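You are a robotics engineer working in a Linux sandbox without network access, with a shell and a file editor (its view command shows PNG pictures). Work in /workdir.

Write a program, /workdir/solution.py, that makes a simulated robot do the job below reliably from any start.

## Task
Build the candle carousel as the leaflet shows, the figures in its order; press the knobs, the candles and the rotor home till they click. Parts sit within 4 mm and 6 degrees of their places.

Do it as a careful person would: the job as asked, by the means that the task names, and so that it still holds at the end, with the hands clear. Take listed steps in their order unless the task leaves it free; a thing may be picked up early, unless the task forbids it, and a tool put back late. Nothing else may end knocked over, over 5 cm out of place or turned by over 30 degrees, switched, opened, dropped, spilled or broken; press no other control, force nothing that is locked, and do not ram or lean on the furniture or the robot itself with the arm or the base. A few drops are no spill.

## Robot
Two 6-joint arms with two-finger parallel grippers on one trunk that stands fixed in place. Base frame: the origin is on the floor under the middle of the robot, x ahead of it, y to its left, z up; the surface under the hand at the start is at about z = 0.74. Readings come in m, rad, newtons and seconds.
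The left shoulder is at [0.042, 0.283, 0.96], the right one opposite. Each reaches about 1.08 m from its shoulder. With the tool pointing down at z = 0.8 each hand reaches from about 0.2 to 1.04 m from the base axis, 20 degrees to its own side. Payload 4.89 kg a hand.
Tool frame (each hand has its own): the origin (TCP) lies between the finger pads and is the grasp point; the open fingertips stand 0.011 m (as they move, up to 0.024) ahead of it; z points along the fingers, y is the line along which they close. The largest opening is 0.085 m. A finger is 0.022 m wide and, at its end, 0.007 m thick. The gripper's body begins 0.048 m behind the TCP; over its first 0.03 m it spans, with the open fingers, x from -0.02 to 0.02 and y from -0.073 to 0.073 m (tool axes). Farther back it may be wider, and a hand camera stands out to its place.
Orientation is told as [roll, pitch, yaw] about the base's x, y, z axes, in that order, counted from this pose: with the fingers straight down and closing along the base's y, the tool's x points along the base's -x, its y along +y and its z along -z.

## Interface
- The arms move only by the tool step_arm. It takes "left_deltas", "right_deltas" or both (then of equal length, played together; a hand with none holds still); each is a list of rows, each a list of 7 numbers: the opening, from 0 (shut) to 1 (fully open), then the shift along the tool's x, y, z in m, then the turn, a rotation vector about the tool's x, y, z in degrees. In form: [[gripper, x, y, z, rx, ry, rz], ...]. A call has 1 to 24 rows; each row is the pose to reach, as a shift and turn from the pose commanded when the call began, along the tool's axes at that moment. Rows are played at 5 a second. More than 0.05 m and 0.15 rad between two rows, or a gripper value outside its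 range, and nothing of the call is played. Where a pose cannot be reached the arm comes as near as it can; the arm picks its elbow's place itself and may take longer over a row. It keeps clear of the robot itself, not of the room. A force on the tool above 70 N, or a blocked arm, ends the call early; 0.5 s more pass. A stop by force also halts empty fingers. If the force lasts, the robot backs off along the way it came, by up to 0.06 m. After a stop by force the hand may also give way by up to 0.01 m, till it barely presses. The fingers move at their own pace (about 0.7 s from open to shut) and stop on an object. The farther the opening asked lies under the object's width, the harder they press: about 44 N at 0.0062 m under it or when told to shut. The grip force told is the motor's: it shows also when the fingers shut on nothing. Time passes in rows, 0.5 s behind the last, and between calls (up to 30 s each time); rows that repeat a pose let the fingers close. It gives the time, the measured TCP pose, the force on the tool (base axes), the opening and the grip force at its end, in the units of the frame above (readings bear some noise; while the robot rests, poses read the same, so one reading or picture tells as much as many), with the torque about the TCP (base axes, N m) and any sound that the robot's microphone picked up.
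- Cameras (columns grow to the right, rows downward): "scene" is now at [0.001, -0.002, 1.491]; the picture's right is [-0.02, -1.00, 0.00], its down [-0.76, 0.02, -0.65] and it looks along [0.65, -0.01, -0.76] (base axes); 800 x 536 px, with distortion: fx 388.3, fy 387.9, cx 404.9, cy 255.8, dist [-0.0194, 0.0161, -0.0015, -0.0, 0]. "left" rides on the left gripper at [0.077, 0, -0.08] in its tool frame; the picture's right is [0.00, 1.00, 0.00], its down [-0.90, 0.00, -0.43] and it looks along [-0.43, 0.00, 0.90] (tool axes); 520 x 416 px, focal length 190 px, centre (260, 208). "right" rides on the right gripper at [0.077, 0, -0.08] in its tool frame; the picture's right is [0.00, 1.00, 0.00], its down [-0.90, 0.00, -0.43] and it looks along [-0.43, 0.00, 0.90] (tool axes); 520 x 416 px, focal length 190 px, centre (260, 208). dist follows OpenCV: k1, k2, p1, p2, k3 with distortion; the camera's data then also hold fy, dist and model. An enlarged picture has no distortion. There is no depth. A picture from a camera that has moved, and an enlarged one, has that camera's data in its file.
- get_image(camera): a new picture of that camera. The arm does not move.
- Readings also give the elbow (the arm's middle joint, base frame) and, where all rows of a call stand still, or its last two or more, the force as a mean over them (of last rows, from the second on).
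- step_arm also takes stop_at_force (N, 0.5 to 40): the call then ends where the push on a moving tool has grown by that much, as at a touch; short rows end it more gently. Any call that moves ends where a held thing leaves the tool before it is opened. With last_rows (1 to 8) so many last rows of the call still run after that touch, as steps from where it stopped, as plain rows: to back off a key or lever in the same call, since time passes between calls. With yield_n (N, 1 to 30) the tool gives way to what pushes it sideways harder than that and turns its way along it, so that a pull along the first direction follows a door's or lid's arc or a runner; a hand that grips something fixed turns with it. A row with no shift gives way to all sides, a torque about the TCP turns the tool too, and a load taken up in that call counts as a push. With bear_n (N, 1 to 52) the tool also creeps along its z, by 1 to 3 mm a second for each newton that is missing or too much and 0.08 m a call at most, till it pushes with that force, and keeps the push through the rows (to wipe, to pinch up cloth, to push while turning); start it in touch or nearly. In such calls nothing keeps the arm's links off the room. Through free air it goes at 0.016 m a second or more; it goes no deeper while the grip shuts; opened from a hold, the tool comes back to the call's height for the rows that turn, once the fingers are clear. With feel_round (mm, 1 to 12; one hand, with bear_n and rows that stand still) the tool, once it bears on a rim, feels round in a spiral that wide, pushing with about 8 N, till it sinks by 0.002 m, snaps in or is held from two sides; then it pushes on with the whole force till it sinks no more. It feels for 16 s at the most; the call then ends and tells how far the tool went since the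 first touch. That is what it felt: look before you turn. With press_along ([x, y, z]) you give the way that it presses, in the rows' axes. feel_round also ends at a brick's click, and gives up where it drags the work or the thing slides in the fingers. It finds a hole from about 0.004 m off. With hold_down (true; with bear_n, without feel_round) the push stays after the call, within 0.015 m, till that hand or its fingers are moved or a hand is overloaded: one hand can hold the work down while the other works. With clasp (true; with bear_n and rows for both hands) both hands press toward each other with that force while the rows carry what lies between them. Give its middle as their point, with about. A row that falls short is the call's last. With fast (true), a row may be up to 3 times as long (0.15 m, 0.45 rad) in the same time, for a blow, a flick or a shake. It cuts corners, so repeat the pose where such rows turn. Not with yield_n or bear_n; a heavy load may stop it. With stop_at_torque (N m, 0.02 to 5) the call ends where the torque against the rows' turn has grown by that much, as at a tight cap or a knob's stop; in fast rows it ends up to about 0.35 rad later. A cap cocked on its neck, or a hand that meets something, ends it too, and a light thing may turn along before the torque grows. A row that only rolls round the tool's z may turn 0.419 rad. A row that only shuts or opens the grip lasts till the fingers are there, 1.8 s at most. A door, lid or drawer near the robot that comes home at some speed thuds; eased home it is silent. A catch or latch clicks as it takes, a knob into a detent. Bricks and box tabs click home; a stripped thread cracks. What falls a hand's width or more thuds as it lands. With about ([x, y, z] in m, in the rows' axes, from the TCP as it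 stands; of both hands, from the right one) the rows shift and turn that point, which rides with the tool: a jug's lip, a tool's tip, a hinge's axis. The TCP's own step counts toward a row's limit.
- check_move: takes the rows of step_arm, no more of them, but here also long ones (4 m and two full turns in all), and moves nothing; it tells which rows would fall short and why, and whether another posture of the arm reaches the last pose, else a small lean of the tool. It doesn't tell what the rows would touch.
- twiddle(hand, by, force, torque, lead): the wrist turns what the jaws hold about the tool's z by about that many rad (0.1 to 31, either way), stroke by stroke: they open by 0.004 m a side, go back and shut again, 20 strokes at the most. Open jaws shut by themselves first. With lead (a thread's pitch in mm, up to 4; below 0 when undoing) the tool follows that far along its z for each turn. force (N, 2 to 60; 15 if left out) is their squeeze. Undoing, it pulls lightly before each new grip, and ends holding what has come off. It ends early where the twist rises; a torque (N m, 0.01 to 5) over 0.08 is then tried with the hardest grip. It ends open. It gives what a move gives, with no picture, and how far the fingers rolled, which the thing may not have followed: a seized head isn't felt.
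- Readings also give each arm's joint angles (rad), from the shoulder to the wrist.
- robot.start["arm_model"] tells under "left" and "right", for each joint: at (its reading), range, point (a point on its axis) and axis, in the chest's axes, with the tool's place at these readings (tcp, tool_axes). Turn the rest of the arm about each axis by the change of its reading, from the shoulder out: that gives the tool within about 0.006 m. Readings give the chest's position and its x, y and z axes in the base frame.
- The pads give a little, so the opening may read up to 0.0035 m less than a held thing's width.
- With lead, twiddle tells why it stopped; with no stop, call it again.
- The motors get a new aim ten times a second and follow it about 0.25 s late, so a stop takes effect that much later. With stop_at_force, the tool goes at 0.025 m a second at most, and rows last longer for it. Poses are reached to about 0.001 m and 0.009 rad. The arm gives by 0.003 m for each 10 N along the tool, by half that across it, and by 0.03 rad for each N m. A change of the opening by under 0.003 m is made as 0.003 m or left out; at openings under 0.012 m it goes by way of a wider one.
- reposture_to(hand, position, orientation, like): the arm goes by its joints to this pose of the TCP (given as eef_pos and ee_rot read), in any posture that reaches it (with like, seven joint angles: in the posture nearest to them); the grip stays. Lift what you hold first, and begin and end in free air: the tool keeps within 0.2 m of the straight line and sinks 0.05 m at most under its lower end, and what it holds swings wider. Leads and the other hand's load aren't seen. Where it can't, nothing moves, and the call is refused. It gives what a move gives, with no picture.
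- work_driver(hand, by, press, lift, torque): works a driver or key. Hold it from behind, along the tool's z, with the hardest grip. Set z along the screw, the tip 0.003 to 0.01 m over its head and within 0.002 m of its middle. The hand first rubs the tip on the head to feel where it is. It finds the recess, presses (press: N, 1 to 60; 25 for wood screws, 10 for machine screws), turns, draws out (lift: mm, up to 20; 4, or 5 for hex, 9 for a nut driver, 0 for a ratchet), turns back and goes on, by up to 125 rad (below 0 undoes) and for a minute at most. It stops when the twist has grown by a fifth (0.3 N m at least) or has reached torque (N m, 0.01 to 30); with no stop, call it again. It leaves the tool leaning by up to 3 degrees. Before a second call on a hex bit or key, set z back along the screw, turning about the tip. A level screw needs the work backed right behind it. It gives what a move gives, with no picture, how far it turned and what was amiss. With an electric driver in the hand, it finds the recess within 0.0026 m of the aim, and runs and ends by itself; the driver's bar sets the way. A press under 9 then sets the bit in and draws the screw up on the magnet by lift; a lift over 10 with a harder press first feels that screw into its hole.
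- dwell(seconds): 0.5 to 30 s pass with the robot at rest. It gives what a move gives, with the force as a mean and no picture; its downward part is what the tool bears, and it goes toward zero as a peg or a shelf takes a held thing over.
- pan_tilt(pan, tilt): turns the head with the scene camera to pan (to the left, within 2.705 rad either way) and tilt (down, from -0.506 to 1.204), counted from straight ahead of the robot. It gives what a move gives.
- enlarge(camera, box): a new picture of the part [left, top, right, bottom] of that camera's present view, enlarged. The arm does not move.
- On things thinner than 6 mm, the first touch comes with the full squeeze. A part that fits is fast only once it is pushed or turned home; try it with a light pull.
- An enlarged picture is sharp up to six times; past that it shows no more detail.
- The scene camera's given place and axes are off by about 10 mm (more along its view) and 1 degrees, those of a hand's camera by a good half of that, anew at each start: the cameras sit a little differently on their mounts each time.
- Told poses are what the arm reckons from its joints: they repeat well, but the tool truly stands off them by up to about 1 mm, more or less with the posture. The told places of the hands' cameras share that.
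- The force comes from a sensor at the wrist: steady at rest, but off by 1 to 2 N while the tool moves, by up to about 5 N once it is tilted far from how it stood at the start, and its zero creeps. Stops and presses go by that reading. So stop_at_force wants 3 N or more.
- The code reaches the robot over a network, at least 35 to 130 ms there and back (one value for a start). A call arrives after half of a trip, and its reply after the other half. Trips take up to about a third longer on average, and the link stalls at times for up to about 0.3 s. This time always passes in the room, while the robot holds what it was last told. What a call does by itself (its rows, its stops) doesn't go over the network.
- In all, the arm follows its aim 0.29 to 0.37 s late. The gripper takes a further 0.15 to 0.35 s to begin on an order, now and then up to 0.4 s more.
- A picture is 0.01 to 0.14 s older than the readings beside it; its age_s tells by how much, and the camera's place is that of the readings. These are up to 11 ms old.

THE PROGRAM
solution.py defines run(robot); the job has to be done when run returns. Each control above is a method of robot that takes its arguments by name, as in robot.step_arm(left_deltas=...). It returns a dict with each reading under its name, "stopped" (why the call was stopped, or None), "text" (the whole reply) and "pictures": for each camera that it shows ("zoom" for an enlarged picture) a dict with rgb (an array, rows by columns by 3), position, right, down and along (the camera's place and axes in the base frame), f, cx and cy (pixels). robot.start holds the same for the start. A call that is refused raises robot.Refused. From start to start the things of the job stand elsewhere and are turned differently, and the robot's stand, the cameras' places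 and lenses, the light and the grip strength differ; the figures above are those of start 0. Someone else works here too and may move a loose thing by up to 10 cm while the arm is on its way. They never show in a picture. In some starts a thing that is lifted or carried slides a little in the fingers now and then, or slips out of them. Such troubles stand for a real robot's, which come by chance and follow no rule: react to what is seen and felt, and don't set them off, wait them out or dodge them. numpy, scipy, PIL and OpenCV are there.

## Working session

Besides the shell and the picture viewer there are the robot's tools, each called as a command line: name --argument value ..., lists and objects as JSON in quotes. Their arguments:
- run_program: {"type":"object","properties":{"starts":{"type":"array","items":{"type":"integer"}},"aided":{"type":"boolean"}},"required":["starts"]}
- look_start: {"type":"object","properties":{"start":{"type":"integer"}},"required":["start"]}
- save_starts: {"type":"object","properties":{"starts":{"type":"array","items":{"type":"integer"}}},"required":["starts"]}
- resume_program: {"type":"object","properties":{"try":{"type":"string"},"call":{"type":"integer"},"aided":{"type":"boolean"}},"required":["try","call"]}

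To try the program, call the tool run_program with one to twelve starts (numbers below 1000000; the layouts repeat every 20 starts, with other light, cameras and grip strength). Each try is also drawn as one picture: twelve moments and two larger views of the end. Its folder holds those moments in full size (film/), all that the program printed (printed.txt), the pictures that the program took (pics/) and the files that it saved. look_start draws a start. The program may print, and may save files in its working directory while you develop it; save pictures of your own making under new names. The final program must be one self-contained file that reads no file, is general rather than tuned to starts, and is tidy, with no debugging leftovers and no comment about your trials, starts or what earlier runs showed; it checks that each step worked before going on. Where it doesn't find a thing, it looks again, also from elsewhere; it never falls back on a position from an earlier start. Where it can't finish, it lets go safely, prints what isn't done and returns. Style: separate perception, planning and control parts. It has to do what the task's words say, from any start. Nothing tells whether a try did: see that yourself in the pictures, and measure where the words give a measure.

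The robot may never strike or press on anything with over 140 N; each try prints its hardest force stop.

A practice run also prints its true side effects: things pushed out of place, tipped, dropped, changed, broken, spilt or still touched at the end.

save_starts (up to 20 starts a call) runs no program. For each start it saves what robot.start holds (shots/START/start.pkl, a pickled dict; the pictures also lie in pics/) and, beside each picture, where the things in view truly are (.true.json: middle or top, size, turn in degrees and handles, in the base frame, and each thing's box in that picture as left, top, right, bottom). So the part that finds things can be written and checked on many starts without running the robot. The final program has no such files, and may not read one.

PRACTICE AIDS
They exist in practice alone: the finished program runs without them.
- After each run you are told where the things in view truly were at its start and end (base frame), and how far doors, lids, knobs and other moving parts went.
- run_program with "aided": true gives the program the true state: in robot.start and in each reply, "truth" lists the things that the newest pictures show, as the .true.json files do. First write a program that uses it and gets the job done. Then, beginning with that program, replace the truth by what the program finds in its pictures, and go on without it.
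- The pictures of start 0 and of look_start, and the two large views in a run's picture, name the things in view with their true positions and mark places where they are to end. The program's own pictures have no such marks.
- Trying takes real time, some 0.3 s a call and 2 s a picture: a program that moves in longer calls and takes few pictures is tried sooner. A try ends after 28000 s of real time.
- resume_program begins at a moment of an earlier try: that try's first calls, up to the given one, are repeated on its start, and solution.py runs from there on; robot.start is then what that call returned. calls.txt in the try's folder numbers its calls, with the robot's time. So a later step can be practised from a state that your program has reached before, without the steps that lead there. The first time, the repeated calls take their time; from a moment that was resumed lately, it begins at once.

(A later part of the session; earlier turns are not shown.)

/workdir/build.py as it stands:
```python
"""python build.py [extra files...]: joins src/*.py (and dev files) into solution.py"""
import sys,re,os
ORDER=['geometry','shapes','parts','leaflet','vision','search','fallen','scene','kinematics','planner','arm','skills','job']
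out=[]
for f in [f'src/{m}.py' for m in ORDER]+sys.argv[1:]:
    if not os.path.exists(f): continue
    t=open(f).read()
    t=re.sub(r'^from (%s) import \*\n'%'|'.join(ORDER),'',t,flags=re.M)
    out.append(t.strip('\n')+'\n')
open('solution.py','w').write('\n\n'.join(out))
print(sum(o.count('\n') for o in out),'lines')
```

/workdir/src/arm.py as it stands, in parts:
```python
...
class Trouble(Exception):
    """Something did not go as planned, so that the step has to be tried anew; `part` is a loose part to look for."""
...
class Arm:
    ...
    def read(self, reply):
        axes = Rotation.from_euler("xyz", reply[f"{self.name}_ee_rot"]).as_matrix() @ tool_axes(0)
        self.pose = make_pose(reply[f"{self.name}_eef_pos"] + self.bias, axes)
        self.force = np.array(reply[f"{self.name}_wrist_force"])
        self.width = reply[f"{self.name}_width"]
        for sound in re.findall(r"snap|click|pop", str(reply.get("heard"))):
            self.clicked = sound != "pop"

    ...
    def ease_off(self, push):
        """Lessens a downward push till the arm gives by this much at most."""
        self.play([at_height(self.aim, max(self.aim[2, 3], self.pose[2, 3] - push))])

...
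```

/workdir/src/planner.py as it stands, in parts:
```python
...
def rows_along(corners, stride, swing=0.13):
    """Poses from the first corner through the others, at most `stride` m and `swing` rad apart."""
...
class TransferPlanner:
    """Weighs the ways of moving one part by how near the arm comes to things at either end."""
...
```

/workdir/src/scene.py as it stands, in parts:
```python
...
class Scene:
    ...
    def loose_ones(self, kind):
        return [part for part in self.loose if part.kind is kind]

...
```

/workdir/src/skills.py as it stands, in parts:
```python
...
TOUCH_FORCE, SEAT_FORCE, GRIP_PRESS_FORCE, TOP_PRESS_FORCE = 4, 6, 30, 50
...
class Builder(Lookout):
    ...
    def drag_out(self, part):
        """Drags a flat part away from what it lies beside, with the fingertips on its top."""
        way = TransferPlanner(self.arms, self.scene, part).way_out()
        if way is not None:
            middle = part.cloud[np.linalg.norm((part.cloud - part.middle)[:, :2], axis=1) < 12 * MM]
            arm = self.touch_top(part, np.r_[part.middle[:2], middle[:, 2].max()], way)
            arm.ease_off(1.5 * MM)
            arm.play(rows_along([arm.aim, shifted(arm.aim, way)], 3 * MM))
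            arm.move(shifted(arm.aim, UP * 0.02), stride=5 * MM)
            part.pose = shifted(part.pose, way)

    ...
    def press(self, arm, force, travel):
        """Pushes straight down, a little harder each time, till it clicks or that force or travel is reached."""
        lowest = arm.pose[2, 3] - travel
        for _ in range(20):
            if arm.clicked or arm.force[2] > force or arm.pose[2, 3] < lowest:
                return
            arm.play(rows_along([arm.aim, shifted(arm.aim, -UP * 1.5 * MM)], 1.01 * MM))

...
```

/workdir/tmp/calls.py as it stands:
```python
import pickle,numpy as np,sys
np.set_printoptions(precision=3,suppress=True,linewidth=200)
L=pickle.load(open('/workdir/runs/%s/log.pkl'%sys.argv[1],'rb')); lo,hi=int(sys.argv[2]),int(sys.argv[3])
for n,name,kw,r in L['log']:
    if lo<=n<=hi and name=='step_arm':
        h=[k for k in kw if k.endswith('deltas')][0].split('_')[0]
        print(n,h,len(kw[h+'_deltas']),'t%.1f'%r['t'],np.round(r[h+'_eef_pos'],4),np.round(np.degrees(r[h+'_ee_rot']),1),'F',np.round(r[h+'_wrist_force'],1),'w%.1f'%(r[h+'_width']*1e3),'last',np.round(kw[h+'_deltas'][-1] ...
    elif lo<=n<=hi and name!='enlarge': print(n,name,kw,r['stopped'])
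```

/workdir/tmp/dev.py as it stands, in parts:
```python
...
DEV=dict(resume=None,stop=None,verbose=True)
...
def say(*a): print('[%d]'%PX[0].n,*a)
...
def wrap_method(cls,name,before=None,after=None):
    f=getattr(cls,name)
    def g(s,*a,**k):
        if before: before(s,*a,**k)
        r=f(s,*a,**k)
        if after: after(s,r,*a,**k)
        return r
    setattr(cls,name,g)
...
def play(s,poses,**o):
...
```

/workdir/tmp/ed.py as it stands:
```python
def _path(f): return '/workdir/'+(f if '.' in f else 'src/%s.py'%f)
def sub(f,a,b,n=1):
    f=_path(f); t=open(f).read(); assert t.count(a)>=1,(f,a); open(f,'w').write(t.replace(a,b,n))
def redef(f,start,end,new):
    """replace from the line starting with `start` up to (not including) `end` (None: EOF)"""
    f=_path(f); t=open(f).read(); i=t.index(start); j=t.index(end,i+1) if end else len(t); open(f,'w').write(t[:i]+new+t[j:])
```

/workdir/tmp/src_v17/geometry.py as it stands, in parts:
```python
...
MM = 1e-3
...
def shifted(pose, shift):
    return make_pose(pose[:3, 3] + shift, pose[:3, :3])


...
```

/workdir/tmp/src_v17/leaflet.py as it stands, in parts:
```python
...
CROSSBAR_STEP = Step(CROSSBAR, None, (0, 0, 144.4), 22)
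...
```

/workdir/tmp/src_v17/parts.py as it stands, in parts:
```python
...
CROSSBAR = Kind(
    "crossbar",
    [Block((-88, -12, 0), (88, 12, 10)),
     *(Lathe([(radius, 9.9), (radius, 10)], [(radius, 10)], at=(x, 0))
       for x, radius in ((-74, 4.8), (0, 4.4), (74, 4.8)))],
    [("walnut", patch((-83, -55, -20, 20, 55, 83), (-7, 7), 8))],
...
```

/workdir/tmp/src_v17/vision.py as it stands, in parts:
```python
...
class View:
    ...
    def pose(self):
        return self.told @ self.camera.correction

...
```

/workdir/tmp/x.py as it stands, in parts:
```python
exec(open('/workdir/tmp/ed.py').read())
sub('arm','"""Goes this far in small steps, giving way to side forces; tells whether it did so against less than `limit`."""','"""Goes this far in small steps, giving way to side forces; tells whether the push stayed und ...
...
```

run_program --starts '[114,101,2,7]'

```text
start 114: the program ran to its end; ended at 407 s after 261 calls; force stops 0; side effects: none; picture: runs/051_start114/film.png
truly, at the start (base frame, m): carousel base middle [0.566, -0.091, 0.756], turned -20.0 degrees; spindle bearing middle [0.394, -0.377, 0.749], turned 154.0 degrees; carousel spindle middle [0.727, -0.341, 0.832], turned 88.0 degrees; carousel turntable middle [0.576, 0.201, 0.752], turned -77.0 degrees; wooden fir middle [0.784, -0.418, 0.766], turned -171.0 degrees; wooden snowman middle [0.54, -0.31, 0.763], turned 60.0 degrees; wooden gnome middle [0.461, -0.321, 0.766], turned -165.0 degrees; carousel post middle [0.729, -0.272, 0.819], turned 88.0 degrees; carousel post middle [0.724, -0.41, 0.819], turned 88.0 degrees; carousel crossbar middle [0.764, -0.067, 0.745], turned -91.0 degrees; post knob middle [0.856, -0.331, 0.749], turned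 152.0 degrees; post knob middle [0.617, -0.274, 0.749], turned -102.0 degrees; carousel rotor middle [0.73, 0.135, 0.761], turned 90.0 degrees; carousel candle middle [0.677, -0.27, 0.778], turned 88.0 degrees; carousel candle middle [0.675, -0.316, 0.778], turned 88.0 degrees; carousel candle middle [0.674, -0.362, 0.778], turned 88.0 degrees
truly, at the end (base frame, m): carousel base middle [0.566, -0.091, 0.756], turned -20.0 degrees; spindle bearing middle [0.565, -0.091, 0.767], turned 164.0 degrees; carousel spindle middle [0.566, -0.092, 0.85], turned 84.0 degrees; carousel turntable middle [0.576, 0.201, 0.752], turned -77.0 degrees; wooden fir middle [0.784, -0.418, 0.766], turned -171.0 degrees; wooden snowman middle [0.54, -0.31, 0.763], turned 60.0 degrees; wooden gnome middle [0.461, -0.321, 0.766], turned -165.0 degrees; carousel post middle [0.636, -0.117, 0.832], turned 84.0 degrees; carousel post middle [0.497, -0.065, 0.832], turned 84.0 degrees; carousel crossbar middle [0.566, -0.091, 0.888], turned -20.0 degrees; post knob middle [0.856, -0.331, 0.749], turned 152.0 degrees; post knob middle [0.617, -0.274, 0.749], turned -102.0 degrees; carousel rotor middle [0.73, 0.135, 0.761], turned 90.0 degrees; carousel candle middle [0.677, -0.27, 0.778], turned 88.0 degrees; carousel candle middle [0.675, -0.316, 0.778], turned 88.0 degrees; carousel candle middle [0.674, -0.362, 0.778], turned 88.0 degrees
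END t=407 open []

real 409 s, cpu 63, calls 261, pics 103

start 101: the program ran to its end; ended at 577 s after 336 calls; force stops 0; side effects: none; picture: runs/051_start101/film.png
truly, at the start (base frame, m): carousel base middle [0.423, 0.051, 0.756], turned 122.0 degrees; spindle bearing middle [0.652, -0.296, 0.749], turned -140.0 degrees; carousel spindle middle [0.672, -0.148, 0.832], turned 92.0 degrees; carousel turntable middle [0.489, 0.288, 0.752], turned -157.0 degrees; wooden fir middle [0.409, -0.14, 0.766], turned -166.0 degrees; wooden snowman middle [0.55, -0.278, 0.763], turned 140.0 degrees; wooden gnome middle [0.546, -0.177, 0.766], turned 55.0 degrees; carousel post middle [0.669, -0.079, 0.819], turned 92.0 degrees; carousel post middle [0.675, -0.217, 0.819], turned 92.0 degrees; carousel crossbar middle [0.684, 0.107, 0.745], turned -109.0 degrees; post knob middle [0.867, -0.204, 0.749], turned 33.0 degrees; post knob middle [0.776, -0.166, 0.749], turned 1.0 degrees; carousel rotor middle [0.672, 0.306, 0.761], turned 101.0 degrees; carousel candle middle [0.617, -0.081, 0.778], turned 92.0 degrees; carousel candle middle [0.619, -0.127, 0.778], turned 92.0 degrees; carousel candle middle [0.621, -0.173, 0.778], turned 92.0 degrees
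truly, at the end (base frame, m): carousel base middle [0.423, 0.051, 0.756], turned 122.0 degrees; spindle bearing middle [0.423, 0.051, 0.767], turned -142.0 degrees; carousel spindle middle [0.423, 0.051, 0.85], turned 93.0 degrees; carousel turntable middle [0.489, 0.288, 0.752], turned -157.0 degrees; wooden fir middle [0.409, -0.14, 0.766], turned -166.0 degrees; wooden snowman middle [0.55, -0.278, 0.763], turned 140.0 degrees; wooden gnome middle [0.546, -0.177, 0.766], turned 55.0 degrees; carousel post middle [0.463, -0.011, 0.832], turned 92.0 degrees; carousel post middle [0.384, 0.114, 0.832], turned 92.0 degrees; carousel crossbar middle [0.423, 0.052, 0.888], turned -58.0 degrees; post knob middle [0.867, -0.204, 0.749], turned 33.0 degrees; post knob middle [0.776, -0.166, 0.749], turned 1.0 degrees; carousel rotor middle [0.672, 0.306, 0.761], turned 101.0 degrees; carousel candle middle [0.617, -0.081, 0.778], turned 92.0 degrees; carousel candle middle [0.619, -0.127, 0.778], turned 92.0 degrees; carousel candle middle [0.621, -0.173, 0.778], turned 92.0 degrees
[213] DROPPED [833.1  70.8 827.8]
Trouble: the crossbar slipped out of the fingers.
END t=577 open []

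real 542 s, cpu 93, calls 336, pics 134

start 2: the program ran to its end; ended at 403 s after 270 calls; force stops 0; side effects: none; picture: runs/051_start2/film.png
truly, at the start (base frame, m): carousel base middle [0.541, 0.015, 0.756], turned 67.0 degrees; spindle bearing middle [0.667, -0.163, 0.749], turned -150.0 degrees; carousel spindle middle [0.859, -0.254, 0.832], turned 79.0 degrees; carousel turntable middle [0.643, 0.259, 0.752], turned -70.0 degrees; wooden fir middle [0.711, -0.289, 0.766], turned 105.0 degrees; wooden snowman middle [0.928, -0.392, 0.763], turned -1.0 degrees; wooden gnome middle [0.744, -0.032, 0.766], turned -31.0 degrees; carousel post middle [0.872, -0.186, 0.819], turned 79.0 degrees; carousel post middle [0.846, -0.321, 0.819], turned 79.0 degrees; carousel crossbar middle [0.804, 0.07, 0.745], turned -179.0 degrees; post knob middle [0.589, -0.397, 0.749], turned -7.0 degrees; post knob middle [0.718, 0.013, 0.749], turned -92.0 degrees; carousel rotor middle [0.81, 0.181, 0.761], turned 86.0 degrees; carousel candle middle [0.821, -0.176, 0.778], turned 79.0 degrees; carousel candle middle [0.812, -0.221, 0.778], turned 79.0 degrees; carousel candle middle [0.803, -0.266, 0.778], turned 79.0 degrees
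truly, at the end (base frame, m): carousel base middle [0.541, 0.015, 0.756], turned 67.0 degrees; spindle bearing middle [0.541, 0.015, 0.767], turned -140.0 degrees; carousel spindle middle [0.542, 0.015, 0.85], turned 83.0 degrees; carousel turntable middle [0.643, 0.259, 0.752], turned -70.0 degrees; wooden fir middle [0.711, -0.289, 0.766], turned 105.0 degrees; wooden snowman middle [0.928, -0.392, 0.763], turned -1.0 degrees; wooden gnome middle [0.744, -0.032, 0.766], turned -31.0 degrees; carousel post middle [0.512, -0.053, 0.832], turned 81.0 degrees; carousel post middle [0.571, 0.083, 0.832], turned 81.0 degrees; carousel crossbar middle [0.542, 0.015, 0.888], turned -114.0 degrees; post knob middle [0.589, -0.397, 0.749], turned -7.0 degrees; post knob middle [0.718, 0.013, 0.749], turned -92.0 degrees; carousel rotor middle [0.81, 0.181, 0.761], turned 86.0 degrees; carousel candle middle [0.821, -0.176, 0.778], turned 79.0 degrees; carousel candle middle [0.812, -0.221, 0.778], turned 79.0 degrees; carousel candle middle [0.803, -0.267, 0.778], turned 79.0 degrees
END t=403 open []

real 404 s, cpu 61, calls 270, pics 103

start 7: the program ran to its end; ended at 394 s after 265 calls; force stops 0; side effects: none; picture: runs/051_start7/film.png
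truly, at the start (base frame, m): carousel base middle [0.518, -0.02, 0.756], turned -1.0 degrees; spindle bearing middle [0.597, -0.309, 0.749], turned 121.0 degrees; carousel spindle middle [0.757, -0.238, 0.832], turned 94.0 degrees; carousel turntable middle [0.54, 0.168, 0.752], turned -73.0 degrees; wooden fir middle [0.866, -0.394, 0.766], turned 148.0 degrees; wooden snowman middle [0.634, -0.17, 0.763], turned 145.0 degrees; wooden gnome middle [0.62, -0.359, 0.766], turned -85.0 degrees; carousel post middle [0.752, -0.17, 0.819], turned 94.0 degrees; carousel post middle [0.762, -0.307, 0.819], turned 94.0 degrees; carousel crossbar middle [0.726, -0.062, 0.745], turned 18.0 degrees; post knob middle [0.66, 0.028, 0.749], turned 78.0 degrees; post knob middle [0.621, -0.255, 0.749], turned -63.0 degrees; carousel rotor middle [0.725, 0.227, 0.761], turned 108.0 degrees; carousel candle middle [0.701, -0.173, 0.778], turned 94.0 degrees; carousel candle middle [0.704, -0.219, 0.778], turned 94.0 degrees; carousel candle middle [0.707, -0.265, 0.778], turned 94.0 degrees
truly, at the end (base frame, m): carousel base middle [0.518, -0.02, 0.756], turned -1.0 degrees; spindle bearing middle [0.517, -0.02, 0.767], turned 123.0 degrees; carousel spindle middle [0.518, -0.02, 0.85], turned 90.0 degrees; carousel turntable middle [0.54, 0.168, 0.752], turned -73.0 degrees; wooden fir middle [0.866, -0.394, 0.766], turned 148.0 degrees; wooden snowman middle [0.634, -0.17, 0.763], turned 145.0 degrees; wooden gnome middle [0.62, -0.359, 0.766], turned -85.0 degrees; carousel post middle [0.443, -0.019, 0.832], turned 89.0 degrees; carousel post middle [0.592, -0.021, 0.832], turned 44.0 degrees; carousel crossbar middle [0.518, -0.02, 0.888], turned -1.0 degrees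; post knob middle [0.66, 0.028, 0.749], turned 78.0 degrees; post knob middle [0.621, -0.255, 0.749], turned -63.0 degrees; carousel rotor middle [0.725, 0.227, 0.761], turned 108.0 degrees; carousel candle middle [0.701, -0.173, 0.778], turned 94.0 degrees; carousel candle middle [0.704, -0.219, 0.778], turned 94.0 degrees; carousel candle middle [0.707, -0.265, 0.778], turned 94.0 degrees
END t=394 open []

real 399 s, cpu 64, calls 265, pics 102
```

```bash
cd /workdir && cat > tmp/drop_bar.py <<'E'
DEV['keys']=('Trouble','Error','NOT','END','WANTED','Not done','DRAG','DROPPED'); DEV['maxrec']=10; DEV['only']=[0,1,6,7,8]
NDROP=[0]
def before_fetch(s,step):
    if step is CROSSBAR_STEP and not NDROP[0]:
        NDROP[0]+=1; part=s.scene.loose_ones(CROSSBAR)[0]
        wo=TransferPlanner.way_out
        d=.031 if RNG[0].random()<.5 else .036
        TransferPlanner.way_out=lambda self:np.array([d,0,0])
        try: s.drag_out(part)
        finally: TransferPlanner.way_out=wo
        raise Trouble('DROPPED',part)
wrap_method(Builder,'fetch',before=before_fetch)
wrap_method(Builder,'drag_out',before=lambda s,p:say('DRAG from',p.middle*1000,p.pose[2,:3]*100),after=lambda s,r,p:say('DRAG to',p.middle*1000))
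E
python build.py tmp/dev.py tmp/drop_bar.py
```

```text
3314 lines
```

run_program --starts '[114,94]'

```text
start 114: the program ran to its end; ended at 726 s after 447 calls; force stops 0; side effects: none; picture: runs/052_start114/film.png
truly, at the start (base frame, m): carousel base middle [0.566, -0.091, 0.756], turned -20.0 degrees; spindle bearing middle [0.394, -0.377, 0.749], turned 154.0 degrees; carousel spindle middle [0.727, -0.341, 0.832], turned 88.0 degrees; carousel turntable middle [0.576, 0.201, 0.752], turned -77.0 degrees; wooden fir middle [0.784, -0.418, 0.766], turned -171.0 degrees; wooden snowman middle [0.54, -0.31, 0.763], turned 60.0 degrees; wooden gnome middle [0.461, -0.321, 0.766], turned -165.0 degrees; carousel post middle [0.729, -0.272, 0.819], turned 88.0 degrees; carousel post middle [0.724, -0.41, 0.819], turned 88.0 degrees; carousel crossbar middle [0.764, -0.067, 0.745], turned -91.0 degrees; post knob middle [0.856, -0.331, 0.749], turned 152.0 degrees; post knob middle [0.617, -0.274, 0.749], turned -102.0 degrees; carousel rotor middle [0.73, 0.135, 0.761], turned 90.0 degrees; carousel candle middle [0.677, -0.27, 0.778], turned 88.0 degrees; carousel candle middle [0.675, -0.316, 0.778], turned 88.0 degrees; carousel candle middle [0.674, -0.362, 0.778], turned 88.0 degrees
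truly, at the end (base frame, m): carousel base middle [0.566, -0.091, 0.756], turned -20.0 degrees; spindle bearing middle [0.565, -0.091, 0.767], turned 169.0 degrees; carousel spindle middle [0.566, -0.092, 0.85], turned 85.0 degrees; carousel turntable middle [0.576, 0.201, 0.752], turned -77.0 degrees; wooden fir middle [0.784, -0.418, 0.766], turned -171.0 degrees; wooden snowman middle [0.54, -0.31, 0.763], turned 60.0 degrees; wooden gnome middle [0.461, -0.321, 0.766], turned -165.0 degrees; carousel post middle [0.635, -0.116, 0.832], turned 85.0 degrees; carousel post middle [0.497, -0.065, 0.832], turned 95.0 degrees; carousel crossbar middle [0.566, -0.091, 0.888], turned -20.0 degrees; post knob middle [0.856, -0.331, 0.749], turned 152.0 degrees; post knob middle [0.617, -0.274, 0.749], turned -102.0 degrees; carousel rotor middle [0.73, 0.135, 0.761], turned 90.0 degrees; carousel candle middle [0.677, -0.27, 0.778], turned 88.0 degrees; carousel candle middle [0.675, -0.316, 0.778], turned 88.0 degrees; carousel candle middle [0.674, -0.362, 0.778], turned 88.0 degrees
[240] DRAG from [762.9 -65.9 747. ] [  0.   0. 100.]
[245] DRAG to [798.9 -65.9 747. ]
Trouble: DROPPED.
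Trouble: the crossbar slipped out of the fingers.
END t=726 open []

real 657 s, cpu 110, calls 447, pics 168

start 94: the program ran to its end; ended at 572 s after 340 calls; force stops 0; side effects: none; picture: runs/052_start94/film.png
truly, at the start (base frame, m): carousel base middle [0.566, -0.091, 0.756], turned -20.0 degrees; spindle bearing middle [0.394, -0.377, 0.749], turned 154.0 degrees; carousel spindle middle [0.727, -0.341, 0.832], turned 88.0 degrees; carousel turntable middle [0.576, 0.201, 0.752], turned -77.0 degrees; wooden fir middle [0.784, -0.417, 0.766], turned -171.0 degrees; wooden snowman middle [0.541, -0.31, 0.763], turned 60.0 degrees; wooden gnome middle [0.461, -0.321, 0.766], turned -165.0 degrees; carousel post middle [0.729, -0.272, 0.819], turned 88.0 degrees; carousel post middle [0.724, -0.41, 0.819], turned 88.0 degrees; carousel crossbar middle [0.764, -0.067, 0.745], turned -91.0 degrees; post knob middle [0.856, -0.331, 0.749], turned 152.0 degrees; post knob middle [0.617, -0.274, 0.749], turned -102.0 degrees; carousel rotor middle [0.73, 0.135, 0.761], turned 90.0 degrees; carousel candle middle [0.677, -0.27, 0.778], turned 88.0 degrees; carousel candle middle [0.676, -0.316, 0.778], turned 88.0 degrees; carousel candle middle [0.674, -0.362, 0.778], turned 88.0 degrees
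truly, at the end (base frame, m): carousel base middle [0.566, -0.091, 0.756], turned -20.0 degrees; spindle bearing middle [0.566, -0.091, 0.767], turned 169.0 degrees; carousel spindle middle [0.566, -0.091, 0.85], turned 84.0 degrees; carousel turntable middle [0.576, 0.201, 0.752], turned -77.0 degrees; wooden fir middle [0.784, -0.417, 0.766], turned -171.0 degrees; wooden snowman middle [0.541, -0.31, 0.763], turned 60.0 degrees; wooden gnome middle [0.461, -0.321, 0.766], turned -165.0 degrees; carousel post middle [0.497, -0.065, 0.832], turned 85.0 degrees; carousel post middle [0.636, -0.116, 0.832], turned 85.0 degrees; carousel crossbar middle [0.567, -0.09, 0.888], turned -20.0 degrees; post knob middle [0.856, -0.331, 0.749], turned 152.0 degrees; post knob middle [0.617, -0.274, 0.749], turned -102.0 degrees; carousel rotor middle [0.73, 0.135, 0.761], turned 90.0 degrees; carousel candle middle [0.677, -0.27, 0.778], turned 88.0 degrees; carousel candle middle [0.676, -0.316, 0.778], turned 88.0 degrees; carousel candle middle [0.674, -0.362, 0.778], turned 88.0 degrees
[209] DRAG from [764.1 -66.7 744.5] [  0.   0. 100.]
[214] DRAG to [800.1 -66.7 744.5]
Trouble: DROPPED.
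END t=572 open []

real 504 s, cpu 83, calls 340, pics 133
```

```bash
cd /workdir && for r in 052_start114 052_start94; do echo $r; grep -n "CONFIRM\|Trouble\| plan cross\|DRAG\| ! " runs/$r/full.txt | cut -c1-220; done; grep "plan \|built" runs/051_start114/full.txt | tail -3
```

```text
052_start114
79:[240] DRAG from [762.9 -65.9 747. ] [  0.   0. 100.]
80:[245] DRAG to [798.9 -65.9 747. ]
81:Trouble: DROPPED.
107:[305]   CONFIRM crossbar 3 [766. -66. 745.] lean 0 q0.96 -> [([766.0, -66.0, 745.0], 0, 0.94)]
110:[305]  plan crossbar right pick -91/-0/0 place -20/0/0 cost 0.5 
116:[317]   ! heard: thud | stopped in row 9 (right hand): the held thing left the tool; the commanded pose is now the measured one
117:Trouble: the crossbar slipped out of the fingers.
146:[379]   CONFIRM crossbar 3 [716. -75. 745.] lean 0 q0.96 -> [([717.0, -75.0, 745.0], 0, 0.94)]
149:[379]  plan crossbar right pick -86/-0/0 place -20/0/0 cost 0.5 
052_start94
73:[209] DRAG from [764.1 -66.7 744.5] [  0.   0. 100.]
74:[214] DRAG to [800.1 -66.7 744.5]
75:Trouble: DROPPED.
101:[274]   CONFIRM crossbar 3 [766. -68. 745.] lean 0 q0.87 -> [([766.0, -68.0, 745.0], 0, 0.93)]
104:[274]  plan crossbar right pick -91/-0/0 place -20/0/-0 cost 0.5 
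[201]  plan crossbar right pick -91/-0/0 place -20/0/0 cost 0.5 
[248]  built crossbar [ 0.1 -0.8 -0. ] lean 1.2
The carousel is built.
```

```bash
cd /workdir && python tmp/calls.py 052_start94 209 216; python tmp/calls.py 052_start114 240 246
```

```text
210 right 21 t345.6 [ 0.764 -0.066  0.793] [-0.2 -0.1  0. ] F [ 0.  -0.3  1. ] w0.0 last [ 0.    -0.243 -0.11   0.147 -0.05   0.014 24.345] 
211 right 12 t348.7 [ 0.764 -0.066  0.773] [-0.2 -0.1  0. ] F [ 0.1 -0.1  0.9] w0.0 last [ 0.     0.     0.     0.024 -0.057  0.029 -0.   ] stopped in row 12 (right hand): the force on the tool change
212 right 1 t349.7 [ 0.764 -0.066  0.773] [-0.2 -0.1  0. ] F [-0.3 -0.3  0.8] w0.0 last [0. 0. 0. 0. 0. 0. 0.] 
213 right 13 t353.1 [ 0.8   -0.067  0.773] [-0.2 -0.1  0. ] F [-0.5 -0.1  0.7] w0.0 last [ 0.    -0.036  0.     0.     0.     0.     0.   ] 
214 right 5 t355.0 [ 0.8   -0.067  0.793] [-0.2 -0.1  0. ] F [ 0.1 -0.3  0.2] w0.0 last [ 0.   -0.   -0.   -0.02  0.    0.    0.  ] 
215 right 24 t360.6 [ 0.8   -0.067  0.913] [-0.2 -0.1  0. ] F [-0.3 -0.7 -0.3] w0.0 last [ 0.   -0.   -0.   -0.12  0.    0.    0.  ] 
216 right 12 t363.7 [ 0.8   -0.066  0.974] [-0.2 -0.1  0. ] F [-0.1 -0.3  0.4] w0.0 last [ 0.   -0.   -0.   -0.06  0.    0.    0.  ] 
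241 right 18 t362.0 [ 0.763 -0.067  0.795] [-0.1 -0.2 -0.1] F [-0.7 -0.4  0.9] w0.0 last [  0.     -0.009   0.137   0.144  -0.174  -0.185 -65.027] 
242 right 12 t365.4 [ 0.763 -0.067  0.774] [-0.1 -0.2 -0.1] F [-1.1 -1.1  1.3] w0.0 last [ 0.     0.     0.     0.024 -0.029  0.043 -0.029] stopped in row 12 (right hand): the force on the tool change
243 right 1 t366.4 [ 0.763 -0.067  0.774] [-0.1 -0.2 -0.1] F [-0.7 -1.1  1. ] w0.0 last [0. 0. 0. 0. 0. 0. 0.] 
244 right 13 t369.8 [ 0.799 -0.067  0.774] [-0.1 -0.2 -0.1] F [-1.1 -0.4  0.5] w0.0 last [ 0.    -0.036  0.     0.     0.     0.     0.   ] 
245 right 5 t371.5 [ 0.798 -0.066  0.794] [-0.1 -0.2 -0.1] F [ 0.6 -0.5 -0.3] w0.0 last [ 0.   -0.   -0.   -0.02  0.    0.    0.  ] 
246 right 24 t377.1 [ 0.799 -0.067  0.911] [-0.1 -0.2 -0.1] F [-0.6 -0.9  0.3] w0.0 last [ 0.    -0.    -0.    -0.117  0.     0.     0.   ] 
```

```bash
cd /workdir && python - <<'E'
exec(open('tmp/ed.py').read())
sub('skills','''            arm.ease_off(1.5 * MM)
            arm.play(rows_along([arm.aim, shifted(arm.aim, way)], 3 * MM))''','''            self.press(arm, SEAT_FORCE, 5 * MM)
            arm.play(rows_along([arm.aim, shifted(arm.aim, way)], 3 * MM))''')
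E
python build.py tmp/dev.py tmp/drop_bar.py
```

```text
3314 lines
```

run_program --starts '[114,94]'

```text
start 114: the program ran to its end; ended at 692 s after 434 calls; force stops 0; side effects: none; picture: runs/053_start114/film.png
truly, at the start (base frame, m): carousel base middle [0.566, -0.091, 0.756], turned -20.0 degrees; spindle bearing middle [0.394, -0.377, 0.749], turned 154.0 degrees; carousel spindle middle [0.727, -0.341, 0.832], turned 88.0 degrees; carousel turntable middle [0.576, 0.201, 0.752], turned -77.0 degrees; wooden fir middle [0.784, -0.418, 0.766], turned -171.0 degrees; wooden snowman middle [0.54, -0.31, 0.763], turned 60.0 degrees; wooden gnome middle [0.461, -0.321, 0.766], turned -165.0 degrees; carousel post middle [0.729, -0.272, 0.819], turned 88.0 degrees; carousel post middle [0.724, -0.41, 0.819], turned 88.0 degrees; carousel crossbar middle [0.764, -0.067, 0.745], turned -91.0 degrees; post knob middle [0.856, -0.331, 0.749], turned 152.0 degrees; post knob middle [0.617, -0.274, 0.749], turned -102.0 degrees; carousel rotor middle [0.73, 0.135, 0.761], turned 90.0 degrees; carousel candle middle [0.677, -0.27, 0.778], turned 88.0 degrees; carousel candle middle [0.675, -0.316, 0.778], turned 88.0 degrees; carousel candle middle [0.674, -0.362, 0.778], turned 88.0 degrees
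truly, at the end (base frame, m): carousel base middle [0.566, -0.091, 0.756], turned -20.0 degrees; spindle bearing middle [0.566, -0.091, 0.767], turned 164.0 degrees; carousel spindle middle [0.567, -0.091, 0.85], turned -6.0 degrees; carousel turntable middle [0.576, 0.201, 0.752], turned -77.0 degrees; wooden fir middle [0.784, -0.418, 0.766], turned -171.0 degrees; wooden snowman middle [0.54, -0.31, 0.763], turned 60.0 degrees; wooden gnome middle [0.461, -0.321, 0.766], turned -165.0 degrees; carousel post middle [0.636, -0.117, 0.832], turned 85.0 degrees; carousel post middle [0.497, -0.066, 0.832], turned 98.0 degrees; carousel crossbar middle [0.567, -0.091, 0.888], turned -20.0 degrees; post knob middle [0.856, -0.331, 0.749], turned 152.0 degrees; post knob middle [0.617, -0.274, 0.749], turned -102.0 degrees; carousel rotor middle [0.73, 0.135, 0.761], turned 90.0 degrees; carousel candle middle [0.677, -0.27, 0.778], turned 88.0 degrees; carousel candle middle [0.675, -0.316, 0.778], turned 88.0 degrees; carousel candle middle [0.674, -0.362, 0.778], turned 88.0 degrees
Trouble: the spindle slid in the fingers.
[251] DRAG from [763.  -66.1 746.6] [  0.   0. 100.]
[257] DRAG to [799.  -66.1 746.6]
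Trouble: DROPPED.
[310] DRAG from [799.  -66.1 746.6] [  0.   0. 100.]
[316] DRAG to [759.  -66.1 746.6]
Trouble: there is no way to get at the crossbar.
END t=692 open []

real 615 s, cpu 81, calls 434, pics 167

start 94: the program ran to its end; ended at 643 s after 387 calls; force stops 0; side effects: none; picture: runs/053_start94/film.png
truly, at the start (base frame, m): carousel base middle [0.566, -0.091, 0.756], turned -20.0 degrees; spindle bearing middle [0.394, -0.377, 0.749], turned 154.0 degrees; carousel spindle middle [0.727, -0.341, 0.832], turned 88.0 degrees; carousel turntable middle [0.576, 0.201, 0.752], turned -77.0 degrees; wooden fir middle [0.784, -0.417, 0.766], turned -171.0 degrees; wooden snowman middle [0.541, -0.31, 0.763], turned 60.0 degrees; wooden gnome middle [0.461, -0.321, 0.766], turned -165.0 degrees; carousel post middle [0.729, -0.272, 0.819], turned 88.0 degrees; carousel post middle [0.724, -0.41, 0.819], turned 88.0 degrees; carousel crossbar middle [0.764, -0.067, 0.745], turned -91.0 degrees; post knob middle [0.856, -0.331, 0.749], turned 152.0 degrees; post knob middle [0.617, -0.274, 0.749], turned -102.0 degrees; carousel rotor middle [0.73, 0.135, 0.761], turned 90.0 degrees; carousel candle middle [0.677, -0.27, 0.778], turned 88.0 degrees; carousel candle middle [0.676, -0.316, 0.778], turned 88.0 degrees; carousel candle middle [0.674, -0.362, 0.778], turned 88.0 degrees
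truly, at the end (base frame, m): carousel base middle [0.566, -0.091, 0.756], turned -20.0 degrees; spindle bearing middle [0.565, -0.091, 0.767], turned 170.0 degrees; carousel spindle middle [0.566, -0.091, 0.85], turned 85.0 degrees; carousel turntable middle [0.576, 0.201, 0.752], turned -77.0 degrees; wooden fir middle [0.784, -0.417, 0.766], turned -171.0 degrees; wooden snowman middle [0.541, -0.31, 0.763], turned 60.0 degrees; wooden gnome middle [0.461, -0.321, 0.766], turned -165.0 degrees; carousel post middle [0.496, -0.065, 0.832], turned 85.0 degrees; carousel post middle [0.636, -0.116, 0.832], turned 85.0 degrees; carousel crossbar middle [0.567, -0.09, 0.888], turned -20.0 degrees; post knob middle [0.856, -0.331, 0.749], turned 152.0 degrees; post knob middle [0.617, -0.274, 0.749], turned -102.0 degrees; carousel rotor middle [0.73, 0.135, 0.761], turned 90.0 degrees; carousel candle middle [0.677, -0.27, 0.778], turned 88.0 degrees; carousel candle middle [0.676, -0.316, 0.778], turned 88.0 degrees; carousel candle middle [0.674, -0.362, 0.778], turned 88.0 degrees
[203] DRAG from [764.3 -66.8 744.8] [  0.   0. 100.]
[209] DRAG to [800.3 -66.8 744.8]
Trouble: DROPPED.
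[262] DRAG from [800.3 -66.8 744.8] [  0.   0. 100.]
[268] DRAG to [760.3 -66.8 744.8]
Trouble: there is no way to get at the crossbar.
END t=643 open []

real 564 s, cpu 78, calls 387, pics 157
```

```bash
cd /workdir && ./mk "DEV['keys']=('Trouble','Error','NOT','END','TOP','WANTED','Not done','RIGHTED','AFTER ALL'); DEV['maxrec']=14"; awk 'length>120' src/*.py | wc -l
```

```text
3302 lines
0
```

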